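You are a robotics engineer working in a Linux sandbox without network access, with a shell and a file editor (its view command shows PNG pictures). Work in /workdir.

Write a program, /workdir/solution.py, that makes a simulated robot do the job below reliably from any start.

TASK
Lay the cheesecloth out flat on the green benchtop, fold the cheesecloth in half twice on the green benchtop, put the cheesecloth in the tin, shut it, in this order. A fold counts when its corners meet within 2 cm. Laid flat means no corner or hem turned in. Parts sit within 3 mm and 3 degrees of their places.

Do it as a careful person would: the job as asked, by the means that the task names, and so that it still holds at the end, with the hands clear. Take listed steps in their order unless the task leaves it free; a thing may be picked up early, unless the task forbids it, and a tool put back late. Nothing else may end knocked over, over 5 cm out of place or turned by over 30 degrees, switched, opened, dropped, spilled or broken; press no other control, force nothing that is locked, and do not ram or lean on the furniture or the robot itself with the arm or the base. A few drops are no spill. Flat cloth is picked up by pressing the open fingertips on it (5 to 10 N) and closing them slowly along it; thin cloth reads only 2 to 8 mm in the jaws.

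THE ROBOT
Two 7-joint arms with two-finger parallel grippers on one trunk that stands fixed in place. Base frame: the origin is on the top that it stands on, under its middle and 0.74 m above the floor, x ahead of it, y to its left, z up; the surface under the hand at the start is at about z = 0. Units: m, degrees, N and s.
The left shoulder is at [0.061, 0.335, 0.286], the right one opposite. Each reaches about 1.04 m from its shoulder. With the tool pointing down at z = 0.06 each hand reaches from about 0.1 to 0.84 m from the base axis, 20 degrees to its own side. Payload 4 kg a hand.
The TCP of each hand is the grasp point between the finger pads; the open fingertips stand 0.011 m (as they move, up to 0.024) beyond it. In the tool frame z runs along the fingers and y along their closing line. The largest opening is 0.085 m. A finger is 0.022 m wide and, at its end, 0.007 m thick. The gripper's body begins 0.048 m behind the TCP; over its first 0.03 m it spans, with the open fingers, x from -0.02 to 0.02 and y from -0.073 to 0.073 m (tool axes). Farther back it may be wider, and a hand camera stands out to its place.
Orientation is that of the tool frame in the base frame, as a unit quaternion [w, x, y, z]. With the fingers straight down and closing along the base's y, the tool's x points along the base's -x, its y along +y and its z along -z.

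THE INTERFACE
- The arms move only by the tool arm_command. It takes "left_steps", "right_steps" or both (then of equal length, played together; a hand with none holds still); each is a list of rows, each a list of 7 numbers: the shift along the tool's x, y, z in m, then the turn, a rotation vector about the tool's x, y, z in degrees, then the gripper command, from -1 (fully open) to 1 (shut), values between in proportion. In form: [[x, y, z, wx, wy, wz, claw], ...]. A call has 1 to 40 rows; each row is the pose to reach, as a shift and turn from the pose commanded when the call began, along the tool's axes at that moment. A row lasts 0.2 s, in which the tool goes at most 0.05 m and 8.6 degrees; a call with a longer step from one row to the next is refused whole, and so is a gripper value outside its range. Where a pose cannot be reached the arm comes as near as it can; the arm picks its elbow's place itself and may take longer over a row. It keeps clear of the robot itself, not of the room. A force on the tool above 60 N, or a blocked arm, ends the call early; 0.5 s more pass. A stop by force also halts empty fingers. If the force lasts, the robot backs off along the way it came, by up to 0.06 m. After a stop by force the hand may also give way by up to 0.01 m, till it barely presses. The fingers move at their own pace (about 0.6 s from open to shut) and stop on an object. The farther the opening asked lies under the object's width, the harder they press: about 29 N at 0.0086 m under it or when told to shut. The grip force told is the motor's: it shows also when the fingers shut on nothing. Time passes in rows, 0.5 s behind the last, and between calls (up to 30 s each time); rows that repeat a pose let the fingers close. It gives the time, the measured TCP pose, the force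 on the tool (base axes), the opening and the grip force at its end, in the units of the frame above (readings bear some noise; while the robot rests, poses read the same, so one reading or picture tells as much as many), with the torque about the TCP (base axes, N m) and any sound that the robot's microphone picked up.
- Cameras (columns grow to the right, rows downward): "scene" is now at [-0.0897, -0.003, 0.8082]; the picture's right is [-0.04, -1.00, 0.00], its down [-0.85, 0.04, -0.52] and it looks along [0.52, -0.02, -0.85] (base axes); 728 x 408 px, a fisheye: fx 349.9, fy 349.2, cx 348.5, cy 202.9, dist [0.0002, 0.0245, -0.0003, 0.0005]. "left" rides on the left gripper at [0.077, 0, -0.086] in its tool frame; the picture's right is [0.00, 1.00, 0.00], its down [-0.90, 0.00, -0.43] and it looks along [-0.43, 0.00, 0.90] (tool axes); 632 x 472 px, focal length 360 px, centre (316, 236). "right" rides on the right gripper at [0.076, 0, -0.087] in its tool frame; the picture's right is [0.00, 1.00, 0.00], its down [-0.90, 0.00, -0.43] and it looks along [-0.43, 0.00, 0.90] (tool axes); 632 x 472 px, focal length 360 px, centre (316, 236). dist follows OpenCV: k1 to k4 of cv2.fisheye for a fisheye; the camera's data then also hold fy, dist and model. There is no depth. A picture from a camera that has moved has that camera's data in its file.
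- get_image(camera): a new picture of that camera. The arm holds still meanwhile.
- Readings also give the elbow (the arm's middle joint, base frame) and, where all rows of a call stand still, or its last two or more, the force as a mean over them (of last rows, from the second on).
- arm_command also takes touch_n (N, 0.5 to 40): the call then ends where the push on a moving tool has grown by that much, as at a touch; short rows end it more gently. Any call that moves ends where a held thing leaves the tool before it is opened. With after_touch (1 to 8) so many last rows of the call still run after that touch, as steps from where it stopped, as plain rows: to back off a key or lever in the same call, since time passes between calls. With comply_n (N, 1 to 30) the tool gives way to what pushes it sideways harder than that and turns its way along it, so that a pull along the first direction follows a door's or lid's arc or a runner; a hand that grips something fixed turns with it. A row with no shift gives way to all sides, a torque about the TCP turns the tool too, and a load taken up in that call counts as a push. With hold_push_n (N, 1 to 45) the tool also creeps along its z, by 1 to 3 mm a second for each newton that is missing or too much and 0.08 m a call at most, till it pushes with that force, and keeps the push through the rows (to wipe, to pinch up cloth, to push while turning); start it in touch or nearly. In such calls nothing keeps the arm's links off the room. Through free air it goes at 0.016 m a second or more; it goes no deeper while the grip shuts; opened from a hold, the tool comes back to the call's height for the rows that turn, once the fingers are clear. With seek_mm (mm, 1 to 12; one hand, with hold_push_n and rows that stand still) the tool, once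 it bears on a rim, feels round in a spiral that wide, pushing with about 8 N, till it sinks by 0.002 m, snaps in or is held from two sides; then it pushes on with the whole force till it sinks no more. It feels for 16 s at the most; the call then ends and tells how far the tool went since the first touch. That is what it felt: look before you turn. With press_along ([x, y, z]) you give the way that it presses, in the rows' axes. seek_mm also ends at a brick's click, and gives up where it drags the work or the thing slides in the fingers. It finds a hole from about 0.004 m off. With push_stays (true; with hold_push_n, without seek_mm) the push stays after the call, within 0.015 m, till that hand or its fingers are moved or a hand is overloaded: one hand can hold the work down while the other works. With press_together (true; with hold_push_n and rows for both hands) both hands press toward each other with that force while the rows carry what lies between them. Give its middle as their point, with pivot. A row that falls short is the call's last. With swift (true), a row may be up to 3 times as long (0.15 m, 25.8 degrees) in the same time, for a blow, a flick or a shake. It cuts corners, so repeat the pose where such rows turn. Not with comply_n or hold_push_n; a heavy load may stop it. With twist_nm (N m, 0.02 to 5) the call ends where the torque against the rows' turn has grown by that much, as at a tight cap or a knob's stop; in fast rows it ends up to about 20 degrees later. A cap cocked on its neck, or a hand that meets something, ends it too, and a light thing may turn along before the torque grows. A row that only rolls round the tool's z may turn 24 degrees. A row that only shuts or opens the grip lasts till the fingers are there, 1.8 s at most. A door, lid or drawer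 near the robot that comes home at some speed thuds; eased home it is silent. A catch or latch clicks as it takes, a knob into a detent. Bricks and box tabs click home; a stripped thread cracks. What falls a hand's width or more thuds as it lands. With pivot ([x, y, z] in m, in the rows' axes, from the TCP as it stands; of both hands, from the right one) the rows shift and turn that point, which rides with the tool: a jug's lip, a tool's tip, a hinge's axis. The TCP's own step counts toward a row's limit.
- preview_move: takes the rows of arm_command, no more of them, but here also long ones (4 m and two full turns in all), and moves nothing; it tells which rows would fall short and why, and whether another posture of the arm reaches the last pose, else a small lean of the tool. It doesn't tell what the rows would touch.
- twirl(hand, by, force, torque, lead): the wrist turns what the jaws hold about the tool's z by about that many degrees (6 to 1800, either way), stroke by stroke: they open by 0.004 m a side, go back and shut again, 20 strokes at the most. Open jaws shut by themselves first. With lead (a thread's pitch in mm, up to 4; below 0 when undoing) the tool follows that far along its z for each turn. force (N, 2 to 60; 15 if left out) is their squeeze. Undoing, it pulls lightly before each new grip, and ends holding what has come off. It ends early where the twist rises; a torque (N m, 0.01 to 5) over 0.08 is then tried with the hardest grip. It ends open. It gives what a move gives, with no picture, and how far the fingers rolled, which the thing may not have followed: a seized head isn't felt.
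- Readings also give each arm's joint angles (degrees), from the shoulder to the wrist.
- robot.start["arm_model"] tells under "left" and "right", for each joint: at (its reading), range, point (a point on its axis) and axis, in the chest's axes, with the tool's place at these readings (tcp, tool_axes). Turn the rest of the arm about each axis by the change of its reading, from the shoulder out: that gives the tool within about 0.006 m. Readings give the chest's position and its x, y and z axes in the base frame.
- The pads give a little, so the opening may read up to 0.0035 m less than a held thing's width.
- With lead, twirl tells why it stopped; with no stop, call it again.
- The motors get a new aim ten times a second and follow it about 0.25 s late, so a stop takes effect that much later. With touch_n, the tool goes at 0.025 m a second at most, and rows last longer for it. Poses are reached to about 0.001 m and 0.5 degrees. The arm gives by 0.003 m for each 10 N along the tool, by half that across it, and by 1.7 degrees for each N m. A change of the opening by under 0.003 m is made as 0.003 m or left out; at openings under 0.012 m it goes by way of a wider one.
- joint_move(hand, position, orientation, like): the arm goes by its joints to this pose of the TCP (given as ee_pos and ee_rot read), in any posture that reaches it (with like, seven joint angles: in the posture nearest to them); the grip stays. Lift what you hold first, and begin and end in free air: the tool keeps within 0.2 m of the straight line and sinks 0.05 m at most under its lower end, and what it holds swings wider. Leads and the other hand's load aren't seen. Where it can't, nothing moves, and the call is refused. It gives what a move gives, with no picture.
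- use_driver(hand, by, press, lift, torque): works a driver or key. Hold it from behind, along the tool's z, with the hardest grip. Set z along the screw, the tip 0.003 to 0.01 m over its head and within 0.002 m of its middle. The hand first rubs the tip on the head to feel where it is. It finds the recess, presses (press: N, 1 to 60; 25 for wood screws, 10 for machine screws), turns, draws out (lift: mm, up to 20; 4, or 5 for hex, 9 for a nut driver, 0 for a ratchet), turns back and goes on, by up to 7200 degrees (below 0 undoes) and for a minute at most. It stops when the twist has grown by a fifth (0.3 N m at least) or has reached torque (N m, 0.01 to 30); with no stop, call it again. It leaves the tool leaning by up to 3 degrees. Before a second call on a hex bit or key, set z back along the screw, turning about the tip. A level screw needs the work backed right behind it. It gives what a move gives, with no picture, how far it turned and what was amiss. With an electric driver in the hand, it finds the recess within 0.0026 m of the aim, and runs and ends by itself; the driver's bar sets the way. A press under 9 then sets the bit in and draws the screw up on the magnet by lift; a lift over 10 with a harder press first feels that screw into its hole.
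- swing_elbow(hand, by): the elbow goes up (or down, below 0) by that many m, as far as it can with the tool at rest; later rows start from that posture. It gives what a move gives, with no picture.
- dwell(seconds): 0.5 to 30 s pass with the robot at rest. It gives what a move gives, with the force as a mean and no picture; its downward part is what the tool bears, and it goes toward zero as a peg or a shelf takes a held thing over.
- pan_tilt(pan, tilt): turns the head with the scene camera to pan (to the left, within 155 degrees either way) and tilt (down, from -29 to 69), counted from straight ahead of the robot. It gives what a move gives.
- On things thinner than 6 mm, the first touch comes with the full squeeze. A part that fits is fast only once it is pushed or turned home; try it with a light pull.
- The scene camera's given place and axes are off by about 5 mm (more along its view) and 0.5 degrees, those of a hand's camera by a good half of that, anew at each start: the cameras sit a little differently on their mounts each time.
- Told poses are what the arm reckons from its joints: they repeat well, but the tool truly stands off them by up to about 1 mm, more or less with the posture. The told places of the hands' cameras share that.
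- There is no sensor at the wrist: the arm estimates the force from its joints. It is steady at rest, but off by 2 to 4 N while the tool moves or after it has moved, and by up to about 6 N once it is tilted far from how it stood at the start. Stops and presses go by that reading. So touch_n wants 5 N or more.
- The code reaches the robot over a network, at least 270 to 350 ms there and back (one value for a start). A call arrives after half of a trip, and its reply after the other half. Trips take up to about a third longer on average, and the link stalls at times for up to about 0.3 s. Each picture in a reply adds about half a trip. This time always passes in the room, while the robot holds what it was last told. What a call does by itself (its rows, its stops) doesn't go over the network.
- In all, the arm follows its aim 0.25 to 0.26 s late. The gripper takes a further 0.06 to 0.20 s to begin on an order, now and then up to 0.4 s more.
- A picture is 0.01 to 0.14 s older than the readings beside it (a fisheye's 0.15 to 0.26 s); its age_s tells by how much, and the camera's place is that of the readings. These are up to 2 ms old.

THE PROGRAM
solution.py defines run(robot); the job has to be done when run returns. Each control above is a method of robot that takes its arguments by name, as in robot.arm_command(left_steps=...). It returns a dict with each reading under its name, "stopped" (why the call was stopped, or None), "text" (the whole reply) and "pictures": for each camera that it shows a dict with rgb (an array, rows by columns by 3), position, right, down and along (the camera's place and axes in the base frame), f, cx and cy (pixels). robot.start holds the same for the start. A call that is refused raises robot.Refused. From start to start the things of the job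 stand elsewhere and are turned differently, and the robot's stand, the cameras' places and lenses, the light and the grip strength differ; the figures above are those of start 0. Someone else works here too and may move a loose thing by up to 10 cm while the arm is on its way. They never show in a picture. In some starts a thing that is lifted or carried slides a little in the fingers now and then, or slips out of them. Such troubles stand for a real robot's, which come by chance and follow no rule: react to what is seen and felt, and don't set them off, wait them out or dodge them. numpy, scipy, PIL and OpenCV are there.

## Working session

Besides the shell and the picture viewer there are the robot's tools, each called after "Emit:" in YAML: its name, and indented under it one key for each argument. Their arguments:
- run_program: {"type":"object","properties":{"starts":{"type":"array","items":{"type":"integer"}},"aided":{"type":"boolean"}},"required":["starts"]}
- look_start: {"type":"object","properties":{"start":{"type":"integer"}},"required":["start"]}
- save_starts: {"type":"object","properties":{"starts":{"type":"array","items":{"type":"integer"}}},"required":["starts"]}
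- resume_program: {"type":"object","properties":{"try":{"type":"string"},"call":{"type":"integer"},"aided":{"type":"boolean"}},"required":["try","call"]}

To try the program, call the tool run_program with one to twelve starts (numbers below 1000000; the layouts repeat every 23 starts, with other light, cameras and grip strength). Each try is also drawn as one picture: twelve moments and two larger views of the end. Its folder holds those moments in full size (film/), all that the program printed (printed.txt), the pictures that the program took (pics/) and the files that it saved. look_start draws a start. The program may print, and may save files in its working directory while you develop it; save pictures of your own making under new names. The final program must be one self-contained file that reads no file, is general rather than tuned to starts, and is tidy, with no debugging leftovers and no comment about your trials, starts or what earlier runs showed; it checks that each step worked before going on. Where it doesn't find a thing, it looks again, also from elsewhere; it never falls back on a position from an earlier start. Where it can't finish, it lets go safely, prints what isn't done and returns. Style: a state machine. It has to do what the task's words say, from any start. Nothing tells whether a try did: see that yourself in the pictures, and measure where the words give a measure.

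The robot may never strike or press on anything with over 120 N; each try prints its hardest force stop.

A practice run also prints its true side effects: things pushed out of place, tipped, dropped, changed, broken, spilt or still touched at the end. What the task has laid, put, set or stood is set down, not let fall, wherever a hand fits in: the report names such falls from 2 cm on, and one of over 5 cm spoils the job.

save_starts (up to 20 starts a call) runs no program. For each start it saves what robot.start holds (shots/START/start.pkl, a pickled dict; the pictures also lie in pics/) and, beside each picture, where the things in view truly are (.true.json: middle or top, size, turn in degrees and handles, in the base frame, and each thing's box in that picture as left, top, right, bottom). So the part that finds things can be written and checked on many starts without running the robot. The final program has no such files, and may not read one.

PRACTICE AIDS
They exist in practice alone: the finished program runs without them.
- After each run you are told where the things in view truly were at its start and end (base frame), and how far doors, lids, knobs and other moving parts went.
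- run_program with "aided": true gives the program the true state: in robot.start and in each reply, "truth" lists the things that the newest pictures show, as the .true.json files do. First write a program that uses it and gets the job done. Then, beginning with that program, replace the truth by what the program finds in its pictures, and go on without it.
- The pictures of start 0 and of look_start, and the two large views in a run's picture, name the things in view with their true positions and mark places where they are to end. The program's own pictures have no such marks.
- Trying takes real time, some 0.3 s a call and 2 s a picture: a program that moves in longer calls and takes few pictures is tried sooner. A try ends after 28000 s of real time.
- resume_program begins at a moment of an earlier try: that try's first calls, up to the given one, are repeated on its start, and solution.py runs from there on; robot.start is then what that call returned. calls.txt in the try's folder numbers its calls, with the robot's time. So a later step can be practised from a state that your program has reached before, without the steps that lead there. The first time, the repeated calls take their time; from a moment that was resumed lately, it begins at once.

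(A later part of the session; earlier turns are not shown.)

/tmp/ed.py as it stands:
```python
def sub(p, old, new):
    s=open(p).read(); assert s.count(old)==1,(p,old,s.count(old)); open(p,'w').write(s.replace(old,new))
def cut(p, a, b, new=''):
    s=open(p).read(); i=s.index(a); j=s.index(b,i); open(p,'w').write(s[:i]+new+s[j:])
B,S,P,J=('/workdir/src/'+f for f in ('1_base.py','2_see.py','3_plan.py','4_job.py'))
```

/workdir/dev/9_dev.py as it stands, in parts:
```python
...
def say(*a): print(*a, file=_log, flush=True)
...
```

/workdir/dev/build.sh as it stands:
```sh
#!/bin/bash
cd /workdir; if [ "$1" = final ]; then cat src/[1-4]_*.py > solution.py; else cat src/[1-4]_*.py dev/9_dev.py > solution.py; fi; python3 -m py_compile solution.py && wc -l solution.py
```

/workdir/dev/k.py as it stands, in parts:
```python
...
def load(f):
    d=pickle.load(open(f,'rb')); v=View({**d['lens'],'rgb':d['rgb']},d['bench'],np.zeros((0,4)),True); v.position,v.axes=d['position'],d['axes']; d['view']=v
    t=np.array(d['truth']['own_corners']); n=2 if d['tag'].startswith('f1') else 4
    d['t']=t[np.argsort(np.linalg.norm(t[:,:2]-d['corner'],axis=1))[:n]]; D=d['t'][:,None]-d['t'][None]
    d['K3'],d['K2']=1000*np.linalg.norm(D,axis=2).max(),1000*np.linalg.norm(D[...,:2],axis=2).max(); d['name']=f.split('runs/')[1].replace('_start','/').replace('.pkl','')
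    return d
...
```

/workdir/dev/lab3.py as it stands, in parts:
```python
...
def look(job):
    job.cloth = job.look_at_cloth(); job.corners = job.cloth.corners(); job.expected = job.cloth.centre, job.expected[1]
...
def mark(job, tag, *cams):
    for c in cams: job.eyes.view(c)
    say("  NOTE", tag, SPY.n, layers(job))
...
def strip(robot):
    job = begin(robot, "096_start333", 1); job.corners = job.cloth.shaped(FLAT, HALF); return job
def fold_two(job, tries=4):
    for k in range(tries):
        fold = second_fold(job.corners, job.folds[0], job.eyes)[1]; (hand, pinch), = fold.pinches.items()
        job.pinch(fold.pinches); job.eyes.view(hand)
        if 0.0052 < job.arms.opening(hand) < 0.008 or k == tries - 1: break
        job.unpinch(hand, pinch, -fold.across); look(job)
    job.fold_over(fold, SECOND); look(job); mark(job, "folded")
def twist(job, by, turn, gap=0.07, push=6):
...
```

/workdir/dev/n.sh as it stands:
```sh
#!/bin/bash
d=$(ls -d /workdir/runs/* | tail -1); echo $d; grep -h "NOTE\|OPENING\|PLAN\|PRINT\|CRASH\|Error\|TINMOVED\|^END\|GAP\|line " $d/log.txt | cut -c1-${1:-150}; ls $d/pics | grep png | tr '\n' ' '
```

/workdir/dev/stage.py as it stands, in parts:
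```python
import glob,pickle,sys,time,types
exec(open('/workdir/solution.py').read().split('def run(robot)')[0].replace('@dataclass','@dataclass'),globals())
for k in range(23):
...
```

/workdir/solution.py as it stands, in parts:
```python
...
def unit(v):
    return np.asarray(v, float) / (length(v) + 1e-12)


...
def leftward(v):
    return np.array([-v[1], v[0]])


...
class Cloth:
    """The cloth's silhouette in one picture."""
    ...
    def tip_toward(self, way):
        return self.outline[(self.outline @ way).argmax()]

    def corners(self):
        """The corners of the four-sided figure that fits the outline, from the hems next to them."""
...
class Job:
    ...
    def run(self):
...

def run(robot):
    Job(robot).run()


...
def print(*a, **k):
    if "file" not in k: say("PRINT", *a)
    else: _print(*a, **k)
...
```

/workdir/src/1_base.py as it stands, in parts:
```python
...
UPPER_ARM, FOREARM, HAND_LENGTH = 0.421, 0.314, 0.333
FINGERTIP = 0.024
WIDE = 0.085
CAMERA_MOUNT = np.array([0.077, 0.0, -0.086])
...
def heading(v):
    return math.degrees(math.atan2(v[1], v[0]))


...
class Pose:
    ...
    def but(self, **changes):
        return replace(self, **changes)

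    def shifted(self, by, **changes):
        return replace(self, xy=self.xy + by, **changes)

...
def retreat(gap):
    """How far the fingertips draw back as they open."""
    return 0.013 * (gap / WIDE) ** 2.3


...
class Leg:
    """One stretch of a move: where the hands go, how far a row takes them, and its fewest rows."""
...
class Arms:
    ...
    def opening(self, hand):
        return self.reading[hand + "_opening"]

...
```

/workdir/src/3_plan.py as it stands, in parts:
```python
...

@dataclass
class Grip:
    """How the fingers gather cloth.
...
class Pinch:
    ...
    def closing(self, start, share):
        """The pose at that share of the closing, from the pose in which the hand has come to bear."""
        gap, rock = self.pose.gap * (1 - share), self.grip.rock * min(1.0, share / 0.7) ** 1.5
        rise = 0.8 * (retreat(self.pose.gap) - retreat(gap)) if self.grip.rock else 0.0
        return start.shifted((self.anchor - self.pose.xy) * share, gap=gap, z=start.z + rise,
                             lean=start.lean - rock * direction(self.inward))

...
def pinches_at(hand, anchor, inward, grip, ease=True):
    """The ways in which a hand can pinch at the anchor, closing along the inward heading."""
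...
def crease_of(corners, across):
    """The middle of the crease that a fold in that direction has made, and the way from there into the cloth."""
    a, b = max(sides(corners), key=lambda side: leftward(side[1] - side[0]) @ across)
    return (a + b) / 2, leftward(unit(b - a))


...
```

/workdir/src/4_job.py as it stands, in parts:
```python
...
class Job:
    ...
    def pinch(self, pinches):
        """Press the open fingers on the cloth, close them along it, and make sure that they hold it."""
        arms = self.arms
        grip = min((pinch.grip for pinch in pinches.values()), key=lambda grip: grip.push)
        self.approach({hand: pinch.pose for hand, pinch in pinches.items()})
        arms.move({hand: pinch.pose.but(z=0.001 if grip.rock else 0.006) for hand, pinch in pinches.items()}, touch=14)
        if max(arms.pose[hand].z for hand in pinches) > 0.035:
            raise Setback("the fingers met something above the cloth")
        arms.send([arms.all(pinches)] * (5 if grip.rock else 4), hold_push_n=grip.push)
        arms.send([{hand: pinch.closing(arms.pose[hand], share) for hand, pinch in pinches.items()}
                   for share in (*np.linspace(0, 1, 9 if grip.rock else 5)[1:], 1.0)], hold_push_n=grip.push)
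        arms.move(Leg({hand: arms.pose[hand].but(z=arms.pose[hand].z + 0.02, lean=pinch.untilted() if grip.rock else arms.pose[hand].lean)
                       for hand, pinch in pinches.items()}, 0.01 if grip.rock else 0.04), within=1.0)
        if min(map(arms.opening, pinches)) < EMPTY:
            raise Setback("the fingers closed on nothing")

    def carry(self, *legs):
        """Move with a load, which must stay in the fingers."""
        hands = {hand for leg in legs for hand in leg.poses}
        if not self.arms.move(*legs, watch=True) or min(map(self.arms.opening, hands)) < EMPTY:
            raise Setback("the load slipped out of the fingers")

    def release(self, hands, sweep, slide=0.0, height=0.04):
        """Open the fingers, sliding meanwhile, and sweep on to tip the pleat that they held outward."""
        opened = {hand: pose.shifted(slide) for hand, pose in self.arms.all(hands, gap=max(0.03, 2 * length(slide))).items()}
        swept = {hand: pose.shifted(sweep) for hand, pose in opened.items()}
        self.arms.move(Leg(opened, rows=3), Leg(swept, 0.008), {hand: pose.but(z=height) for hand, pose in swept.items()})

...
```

View /tmp/m.png

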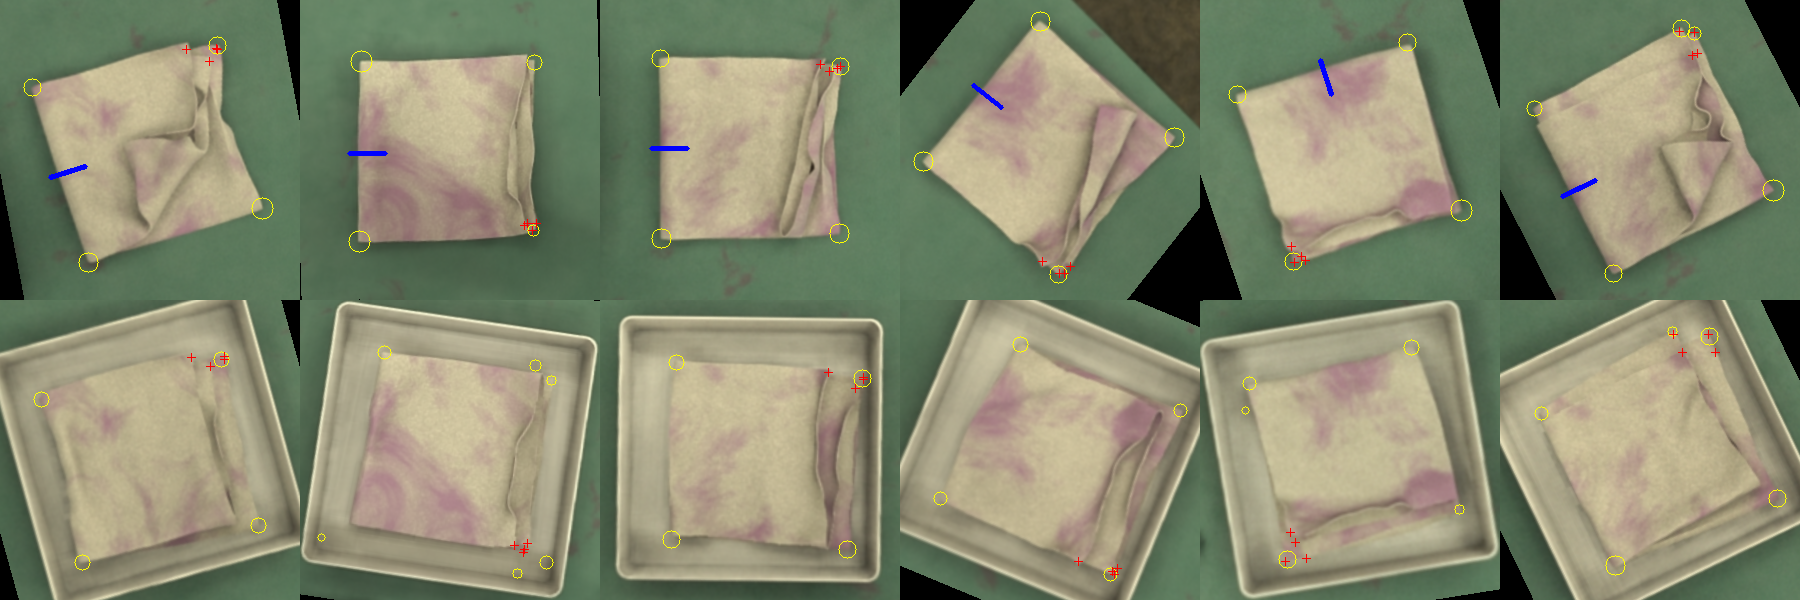

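```bash
cd /workdir; cat > /tmp/e3.py <<'EOF'
exec(open('/tmp/ed.py').read())
sub(P,'''        rise = 0.8 * (retreat(self.pose.gap) - retreat(gap)) if self.grip.rock else 0.0
''','''        rise = tip_height(gap, self.grip.tilt + rock) - tip_height(self.pose.gap, self.grip.tilt) if self.grip.rock else 0.0
''')
sub(P,'''@dataclass
class Pinch:''','''def tip_height(gap, tilt):
    """The height of a tilted hand whose lower finger stands on the benchtop."""
    return (max(gap, 0.006) / 2 + FINGER) * math.sin(math.radians(tilt)) - 0.8 * retreat(gap)


@dataclass
class Pinch:''')
sub(B,'FINGERTIP = 0.024\n','FINGER, FINGERTIP = 0.007, 0.024\n')
sub(J,'pinch.pose.but(z=0.001 if grip.rock else 0.006)','pinch.pose.but(z=0.002 + tip_height(pinch.pose.gap, grip.tilt) if grip.rock else 0.006)')
EOF
python3 /tmp/e3.py; cat >> dev/lab4.py <<'EOF'
def crease_trial(job, grip, share=0.5, hand="left"):
    arms = job.arms; mid, u = crease_of(job.corners, job.folds[1]); edge = mid + (0.5 - share) * 0.175 * job.folds[0]
    p = min(pinches_at(hand, edge + grip.bite * u, heading(u), grip), key=lambda p: p.cost)
    say("  NOTE", grip, share); job.pinch({hand: p}); mark(job, "pinched", hand)
    now = arms.pose[hand]
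    job.carry(Leg({hand: now.shifted(-0.02 * u, z=0.04)}, 0.015), Leg({hand: now.shifted(-0.06 * u, z=0.07)}, 0.015)); mark(job, "high op%.1f" % (1000 * arms.opening(hand)), hand)
    job.carry(Leg({hand: now.shifted(-0.11 * u, z=0.018)}, 0.015), Leg({hand: now.shifted(-0.12 * u, z=0.012)}, 0.012))
    job.release([hand], -0.012 * u); mark(job, "released")
    job.expected = job.expected[0] - 0.1 * u, job.expected[1]; look(job); twist(job, 0.1 * u, 0)
EOF
cat > dev/variant.py <<'EOF'
exec(open("/workdir/dev/lab4.py").read(), globals())
def experiment(robot):
    job = strip(robot); fold_two(job, 1)
    crease_trial(job, Grip(0.028, 0.008, 7, 16, 10))
    crease_trial(job, Grip(0.022, 0.008, 9, 14, 10), 0.3)
    crease_trial(job, Grip(0.036, 0.008, 6, 16, 10), 0.7)
EOF
dev/build.sh
```

```text
2127 solution.py
```

Emit:
resume_program:
  try: "096_start333"
  call: 94
  aided: true

```text
start 333: the program ran to its end; ended at 424 s after 82 calls; force stops 0; side effects: none; picture: runs/102_start333/film.png
truly, at the start (base frame, m): cheesecloth middle [0.429, 0.009, 0.021], its own corners [[0.347, -0.05, 0.001], [0.359, 0.076, 0.001], [0.39, 0.068, 0.042], [0.477, -0.09, 0.001]], 24% lying open; green benchtop top [0.28, -0.05, 0.0], turned -90.0 degrees; cloth tin top [0.39, 0.426, 0.004], turned 6.0 degrees; tin middle [0.39, 0.426, 0.023], turned 6.0 degrees; blue tin lid middle [0.314, -0.289, 0.022], turned -175.0 degrees
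truly, at the end (base frame, m): cheesecloth middle [0.321, 0.055, 0.005], its own corners [[0.224, 0.113, 0.008], [0.236, 0.128, 0.001], [0.222, 0.123, 0.001], [0.225, 0.134, 0.01]], 26% lying open; green benchtop top [0.28, -0.05, 0.0], turned -90.0 degrees; cloth tin top [0.39, 0.426, 0.004], turned 6.0 degrees; tin middle [0.39, 0.426, 0.023], turned 6.0 degrees; blue tin lid middle [0.331, -0.361, 0.022], turned -179.0 degrees
```

```bash
cd /workdir; dev/n.sh; cat dev/m.py; python3 dev/m.py 12 4
```

```text
/workdir/runs/102_start333
  OPENING 3.2
  NOTE folded 15 K32/24 (-4 -11 26) (-1 -4 1) (-4 9 1) (11 7 8)
  NOTE Grip(bite=0.028, margin=0.008, tilt=7, rock=16, push=10) 0.5
  OPENING 4.0
  NOTE pinched 22 K24/21 (-8 -2 20) (0 -8 1) (-4 5 1) (11 4 8)
  NOTE high op4.0 24 K23/20 (-7 -1 20) (0 -8 1) (-4 4 1) (11 5 8)
  NOTE released 26 K21/20 (-8 0 13) (0 -8 1) (-3 4 1) (11 4 9)
  NOTE slid [0.001, -0.002] 6 K18/18 (-7 2 9) (0 -10 1) (-4 4 1) (10 3 8)
  NOTE Grip(bite=0.022, margin=0.008, tilt=9, rock=14, push=10) 0.3
  OPENING 8.4
  NOTE pinched 43 K20/20 (-9 3 8) (1 -10 1) (-2 3 1) (10 3 9)
  NOTE high op8.4 45 K20/20 (-10 2 7) (3 -10 1) (-3 3 1) (9 4 9)
  NOTE released 47 K21/21 (-11 2 8) (4 -10 1) (-2 3 1) (9 4 8)
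  NOTE slid [0.001, -0.003] 14 K21/21 (-11 2 8) (3 -10 1) (-2 3 1) (9 4 8)
  NOTE Grip(bite=0.036, margin=0.008, tilt=6, rock=16, push=10) 0.7
  OPENING 4.0
  NOTE pinched 65 K21/21 (-11 2 7) (4 -9 1) (-2 3 1) (9 3 10)
  NOTE high op3.6 67 K22/22 (-12 3 7) (4 -9 1) (-2 3 1) (9 3 9)
  NOTE released 69 K22/22 (-12 3 8) (3 -8 1) (-1 4 1) (9 1 10)
  NOTE slid [0.001, -0.001] 7 K21/21 (-11 3 8) (3 -9 1) (-1 4 1) (9 1 10)
END t=423.0 real=295 {"own_corners": [[0.224, 0.113, 0.008], [0.236, 0.128, 0.001], [0.222, 0.123, 0.001], [0.225, 0.134, 0.01]], "lies_open": 0.26, "
124_left.png 129_left.png 137_left.png 141_left.png 149_left.png 151_left.png 156_left.png 165_left.png 173_left.png 175_left.png 179_left.png 189_left.png 197_left.png 199_left.png 203_left.png 215_left.png import cv2,numpy as np,glob,sys
d=sorted(glob.glob('/workdir/runs/*'))[-1]; n=int(sys.argv[1]); cols=int(sys.argv[2]) if len(sys.argv)>2 else 4
ims=[]
for f in sorted(glob.glob(d+'/pics/*.png'))[-n:]:
    im=cv2.imread(f); im=im[60:380,100:530] if 'scene' in f else im; im=cv2.resize(im,(440,330)); cv2.putText(im,f.split('/')[-1],(3,14),0,.5,(0,255,255)); ims.append(im)
while len(ims)%cols: ims.append(ims[0]*0)
cv2.imwrite('/tmp/m.png',np.vstack([np.hstack(ims[i:i+cols]) for i in range(0,len(ims),cols)]))
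```

View /tmp/m.png

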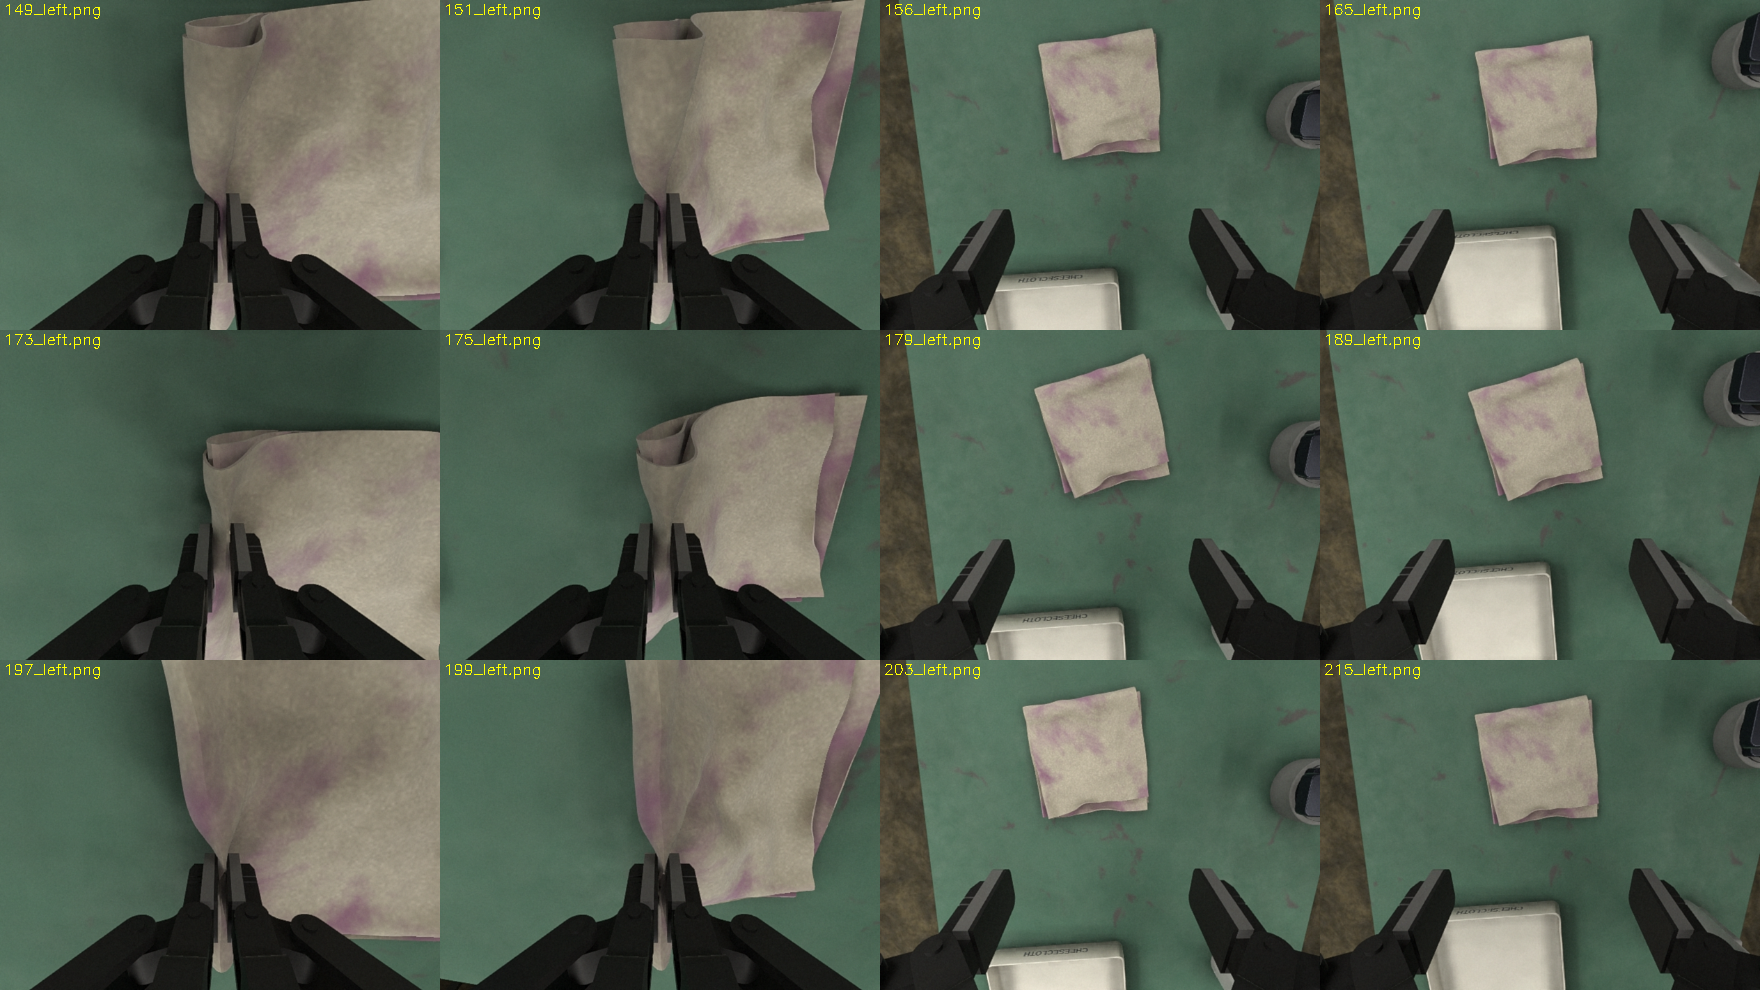

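```bash
cd /workdir; dev/build.sh final >/dev/null; cat > dev/w.py <<'EOF'
import glob,pickle,sys
exec(open('/workdir/solution.py').read().split('def run(robot)')[0],globals())
rows=[]
for d in sorted(glob.glob('/workdir/runs/08[6-8]_*')+glob.glob('/workdir/runs/096_*')+glob.glob('/workdir/runs/101_*')):
    C=[pickle.load(open(f,'rb')) for f in sorted(glob.glob(d+'/c*.pkl'))]
    for a,b in zip(C,C[1:]):
        if len(a['folds'])==0 and len(b['folds'])==1 and b['truth'] and a['truth']:
            t0,t1=np.array(a['truth']['own_corners']),np.array(b['truth']['own_corners']); v=b['folds'][0]; mv=np.linalg.norm((t1-t0)[:,:2],axis=1)>0.2
            if mv.sum()!=2: continue
            cl=Cloth.__new__(Cloth); cl.outline=b['outline']; fl=Cloth.__new__(Cloth); fl.outline=a['outline']
            try: q=cl.corners(); q0=fl.corners()
            except Exception: continue
            for s in (1,-1):
                u=s*leftward(v); top=max(np.flatnonzero(mv),key=lambda i:t1[i,:2]@u); bot=max(np.flatnonzero(~mv),key=lambda i:t1[i,:2]@u)
                L=max(q,key=lambda p:p@(u+v)); Cc=max(q,key=lambda p:p@(u-v)); L0=max(q0,key=lambda p:p@(u+v)); L2=max(q,key=lambda p:p@(v-u)); tip=cl.tip_toward(u+v); tip0=fl.tip_toward(u+v)
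                off=(t1[top]-t1[bot])[:2]; sh=(t1[bot]-t0[bot])[:2]
                rows.append((d[-7:].replace('art',''),s,*(1000*np.array([off@u,off@v,t1[top,2],t1[bot,2],sh@u,sh@v,(L-Cc)@v,(L-L2)@u,(tip-tip0)@u,(tip-tip0)@v,(L0-t0[bot,:2])@unit(u+v),(tip-Cc)@v]))))
A=np.array([r[1:] for r in rows]); print(len(A)); print('s off_u off_v ztop zbot base_u base_v width len tip-tip0 u v blunt tipwidth')
print(np.round(np.median(A,axis=0),1)); print(np.round(np.percentile(A,84,axis=0)-np.percentile(A,16,axis=0),1)/2)
for r in sorted(rows,key=lambda r:-math.hypot(max(r[2],0),max(r[3],0)))[:32]: print('%-7s'%r[0],' '.join('%4d'%x for x in r[1:]))
k=(A[:,2]>0)&(np.abs(A[:,7]-178)<20)
for j in (7,10,12): print(j,np.corrcoef(A[k,2],A[k,j])[0,1],np.polyfit(A[k,j],A[k,2],1))
EOF
python3 dev/w.py
```

```text
180
s off_u off_v ztop zbot base_u base_v width len tip-tip0 u v blunt tipwidth
[  0.   -0.9   1.    6.    1.    0.5   2.  177.5 357.1   0.8   3.7   3.6
 176.2]
[1.   4.9  7.85 6.   2.5  2.5  7.05 2.9  3.7  3.05 6.55 3.05 3.1 ]
t322      -1  -17   46    1    1    2    7  170  347  -12   51    6  190
st18      -1   14   22   15    3   -2   -8  177  353   15    6   18  175
st12      -1    2   24    3    8    0   -9  186  361    0   13    6  184
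t322      -1    0   19    4    1    0   -8  183  360    0    9    5  180
t335       1   13   11   17    1    1   -6  176  353   12   -4   16  173
st10      -1  -19   17   10    8    5   -4  179  361  -13   11    6  178
t330      -1    1   17    2    1   -2  -13  183  354    0    5    4  180
t357      -1    3   16    1    1   -5  -15  180  354   -3    1    2  180
t324       1   -2   16    1    1    0   -4  176  359    0   10   -1  177
_st5      -1    1   15   14    2   -2   -3  170  361    0   14    4  177
t322       1   -7   15   15    1   -5   -2  179  347   -9   15    0  182
_st0      -1   -5   15   21    1    4   -8  188  354    4   11    5  183
t335      -1   -1   14    2    1   -4  -11  176  352   -6    2    0  178
st12       1   -1   13    7    1    0    8  182  361   -1   24    2  178
st18       1  -22   13    1    4   -3   28  169  353   -2   24    8  158
t333      -1   -3   13    2    1    1   -4  180  357    0    7    0  177
st24       1  -14   12    1    1    0    2  179  350    2    2    0  164
t324      -1    3   10   16    5    2   -5  177  360    9    6    7  181
st29      -1   10  -11   17    1   -3    4  176  360   13   -4   15  162
t357       1   -3   10    2    1    3   24  174  354    0   33    5  169
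t358      -1    6    7    2    1   -8   -4  179  367    0    2    4  178
st16       1    0    9    1    1   -1   -4  180  353   -1    4    0  179
t332      -1   -2    9    1    1   -2  -14  180  349   -4   -4   -4  177
t324      -1    7    5   17   11    1    0  176  361    8    6   13  174
_st7       1    9    1   22   16    4    8  177  362   11   10   18  176
st14       1    6    6   12    9    0   -3  180  360    6    3    7  179
st19      -1    9    0    8    7    1    0  177  356   10   -1   10  174
st21       1    0    9    8    1    0   -5  181  359    0    2    6  180
st24      -1    0    9    1    1    0    5  169  350   -1   13    3  172
st19      -1    9    0   11    9    3    5  174  354    9    3    9  173
st34      -1    3    7    1    1   -2   -9  180  354   -1   -1    2  179
t358       1    6    5    1    1   -2   -7  180  359    4   -1    5  177
7 0.07867702402288125 [  0.12492703 -15.41478311]
10 0.5841547461937471 [0.44807538 4.32936675]
12 0.3290839233433044 [  0.49621865 -80.91000339]
```

```bash
cd /workdir; cat dev/vs.py; python3 - <<'EOF'
import cv2,glob,numpy as np
ims=[]
for d in ('101_start366','096_start329'):
    f=sorted(glob.glob('/workdir/runs/%s/v*.png'%d))[:21]
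    row=[cv2.resize(cv2.imread(x),(270,270),interpolation=cv2.INTER_AREA) for x in f]
    for im,x in zip(row,f): cv2.putText(im,x[-13:-10],(3,14),0,.5,(0,255,255))
    while len(row)%7: row.append(row[0]*0)
    ims+=row
cv2.imwrite('/tmp/m.png',np.vstack([np.hstack(ims[i:i+7]) for i in range(0,len(ims),7)]))
EOF
grep "SHAPE\|STATE iron\|PRINT" runs/101_start366/log.txt | cut -c1-150
```

```text
import cv2,glob,numpy as np,sys
fs=[f for r in sys.argv[1].split(',') for f in sorted(glob.glob('/workdir/runs/%s*/v*.png'%r))]; W=int(sys.argv[2]); N=int(sys.argv[3])
ims=[cv2.resize(np.uint8(np.clip((np.float32(cv2.imread(f)[110:-110,110:-110])-60)*1.6,0,255)),(W,W)) for f in fs]; ims+=[ims[0]*0]*(-len(ims)%N)
cv2.imwrite('/tmp/m.png',np.vstack([np.hstack(ims[k:k+N]) for k in range(0,len(ims),N)]))
PRINT make_room: the knob is not between the fingers
  SHAPE area 0.0461 whole True sides [0.1841, 0.2457, 0.1828, 0.2128] blunt [0.033, 0.001, 0.005, 0.015] wavy 0.0568 creases 4683 corners [[0.244, 0.0
PRINT spread: the fingers closed on nothing
  SHAPE area 0.0458 whole True sides [0.2043, 0.2401, 0.1853, 0.2466] blunt [0.073, 0.002, 0.005, 0.014] wavy 0.0672 creases 4379 corners [[0.209, 0.0
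  SHAPE area 0.0538 whole True sides [0.2146, 0.0992, 0.3399, 0.3938] blunt [0.025, 0.001, 0.007, 0.037] wavy 0.0149 creases 4036 corners [[0.338, -0.
  SHAPE area 0.0784 whole True sides [0.3852, 0.1824, 0.3601, 0.352] blunt [0.003, 0.116, 0.006, 0.031] wavy 0.0818 creases 4844 corners [[0.296, -0.0
  SHAPE area 0.1251 whole True sides [0.35, 0.3574, 0.3527, 0.3558] blunt [0.002, 0.002, 0.0, 0.017] wavy 0.0120 creases 2 corners [[0.232, -0.242], [
STATE iron t=282.4 real=600
  SHAPE area 0.1264 whole True sides [0.353, 0.3575, 0.3554, 0.3601] blunt [0.002, 0.002, 0.001, 0.016] wavy 0.0104 creases 0 corners [[0.217, -0.228]
STATE iron t=304.2 real=644
  SHAPE area 0.1263 whole True sides [0.3531, 0.358, 0.3556, 0.3597] blunt [0.003, 0.002, 0.001, 0.015] wavy 0.0105 creases 0 corners [[0.204, -0.216]
  SHAPE area 0.1182 whole True sides [0.3403, 0.3526, 0.334, 0.3622] blunt [0.003, 0.003, 0.002, 0.002] wavy 0.0092 creases 14 corners [[0.247, -0.205
  SHAPE area 0.1244 whole True sides [0.3522, 0.3505, 0.3494, 0.3598] blunt [0.003, 0.013, 0.002, 0.017] wavy 0.0124 creases 9 corners [[0.247, -0.239
STATE iron t=416.8 real=940
  SHAPE area 0.1257 whole True sides [0.36, 0.3564, 0.3549, 0.3497] blunt [0.012, 0.002, 0.006, 0.003] wavy 0.0090 creases 0 corners [[0.262, 0.106], 
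STATE iron t=458.6 real=1014
  SHAPE area 0.1256 whole True sides [0.3594, 0.3566, 0.3557, 0.3488] blunt [0.014, 0.002, 0.006, 0.003] wavy 0.0094 creases 0 corners [[0.232, 0.137]
  SHAPE area 0.1189 whole True sides [0.3377, 0.3519, 0.3306, 0.3598] blunt [0.002, 0.001, 0.007, 0.001] wavy 0.0049 creases 0 corners [[0.25, -0.213]
  SHAPE area 0.1239 whole True sides [0.3518, 0.3525, 0.3415, 0.3597] blunt [0.001, 0.015, 0.004, 0.014] wavy 0.0118 creases 7 corners [[0.254, -0.236
STATE iron t=567.5 real=1324
  SHAPE area 0.1253 whole True sides [0.3624, 0.3524, 0.3536, 0.3501] blunt [0.015, 0.001, 0.006, 0.003] wavy 0.0100 creases 12 corners [[0.254, 0.125
STATE iron t=609.5 real=1402
  SHAPE area 0.1253 whole True sides [0.3611, 0.3543, 0.3543, 0.3488] blunt [0.013, 0.002, 0.006, 0.004] wavy 0.0091 creases 0 corners [[0.249, 0.13],
PRINT spread: the load slipped out of the fingers
  SHAPE area 0.1197 whole True sides [0.3594, 0.3543, 0.3553, 0.3461] blunt [0.072, 0.002, 0.006, 0.002] wavy 0.0511 creases 579 corners [[0.179, 0.12
PRINT spread: the load slipped out of the fingers
  SHAPE area 0.0837 whole True sides [0.2827, 0.2608, 0.3344, 0.4066] blunt [0.011, 0.004, 0.003, 0.122] wavy 0.0677 creases 4696 corners [[0.278, -0.
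PRINT Stopped, as enough. Not done: lay the cloth flat, fold it once, fold it again, put it in the tin, shut the tin.
```

View /tmp/m.png

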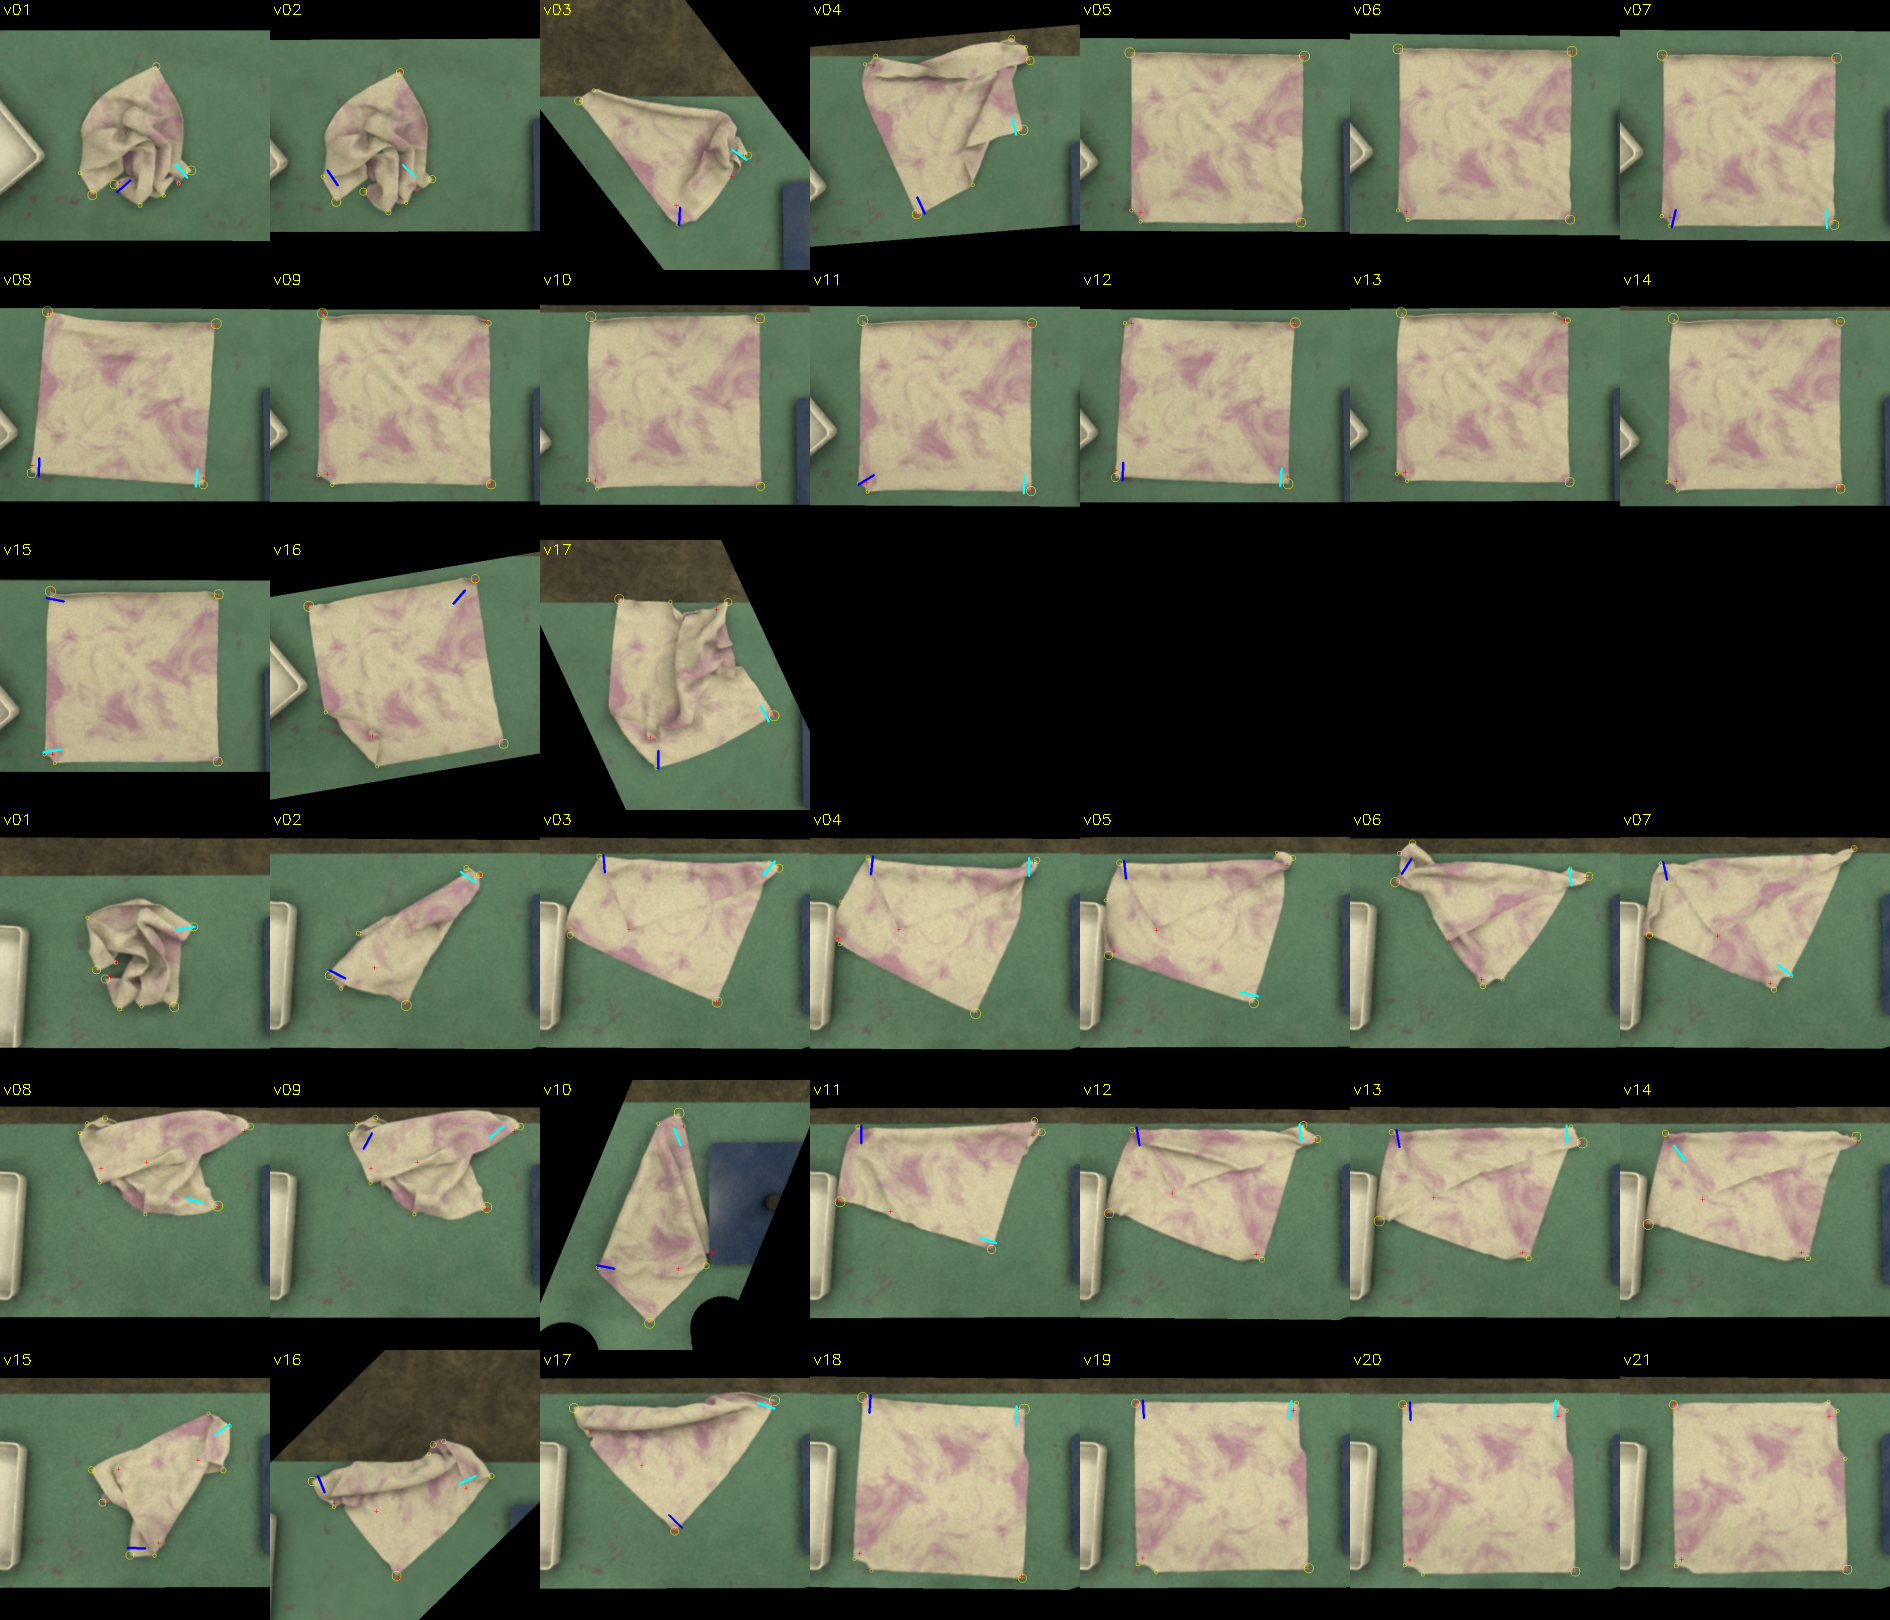

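```bash
cd /workdir; ls src dev; wc -l src/*; cat dev/build.sh; cat /tmp/ed.py; cat dev/variant.py
```

```text
dev:
9_dev.py
a.sh
a6.py
act.py
all.py
build.sh
cam.py
close.py
crop.py
e1.py
e10.py
e11.py
e12.py
e13.py
e14.py
e15.py
e2.py
e3.py
e4.py
e5.py
e6.py
e7.py
e8.py
e9.py
edge.py
f1.py
f2.py
fd.py
g1.py
g2.py
k.py
kk.py
lab.py
lab2.py
lab3.py
lab4.py
lays.py
ld.py
m.py
miss.py
mont.py
n.sh
off.py
p2.py
peeks.py
pick.py
pics.py
pk.py
pz.py
r.sh
s.sh
seq.py
spr.py
st.py
stage.py
sum.py
t.py
t1.py
t2.py
t3.py
t4.py
t5.py
t6.py
top.py
tr.py
variant.py
variant_087.py
vs.py
w.py
x1.py
xlib.py
ylib.py

src:
1_base.py
2_see.py
3_plan.py
4_job.py
  459 src/1_base.py
  514 src/2_see.py
  459 src/3_plan.py
  552 src/4_job.py
 1984 total
#!/bin/bash
cd /workdir; if [ "$1" = final ]; then cat src/[1-4]_*.py > solution.py; else cat src/[1-4]_*.py dev/9_dev.py > solution.py; fi; python3 -m py_compile solution.py && wc -l solution.py
def sub(p, old, new):
    s=open(p).read(); assert s.count(old)==1,(p,old,s.count(old)); open(p,'w').write(s.replace(old,new))
def cut(p, a, b, new=''):
    s=open(p).read(); i=s.index(a); j=s.index(b,i); open(p,'w').write(s[:i]+new+s[j:])
B,S,P,J=('/workdir/src/'+f for f in ('1_base.py','2_see.py','3_plan.py','4_job.py'))
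exec(open("/workdir/dev/lab4.py").read(), globals())
def experiment(robot):
    job = strip(robot); fold_two(job, 1)
    crease_trial(job, Grip(0.028, 0.008, 7, 16, 10))
    crease_trial(job, Grip(0.022, 0.008, 9, 14, 10), 0.3)
    crease_trial(job, Grip(0.036, 0.008, 6, 16, 10), 0.7)
```

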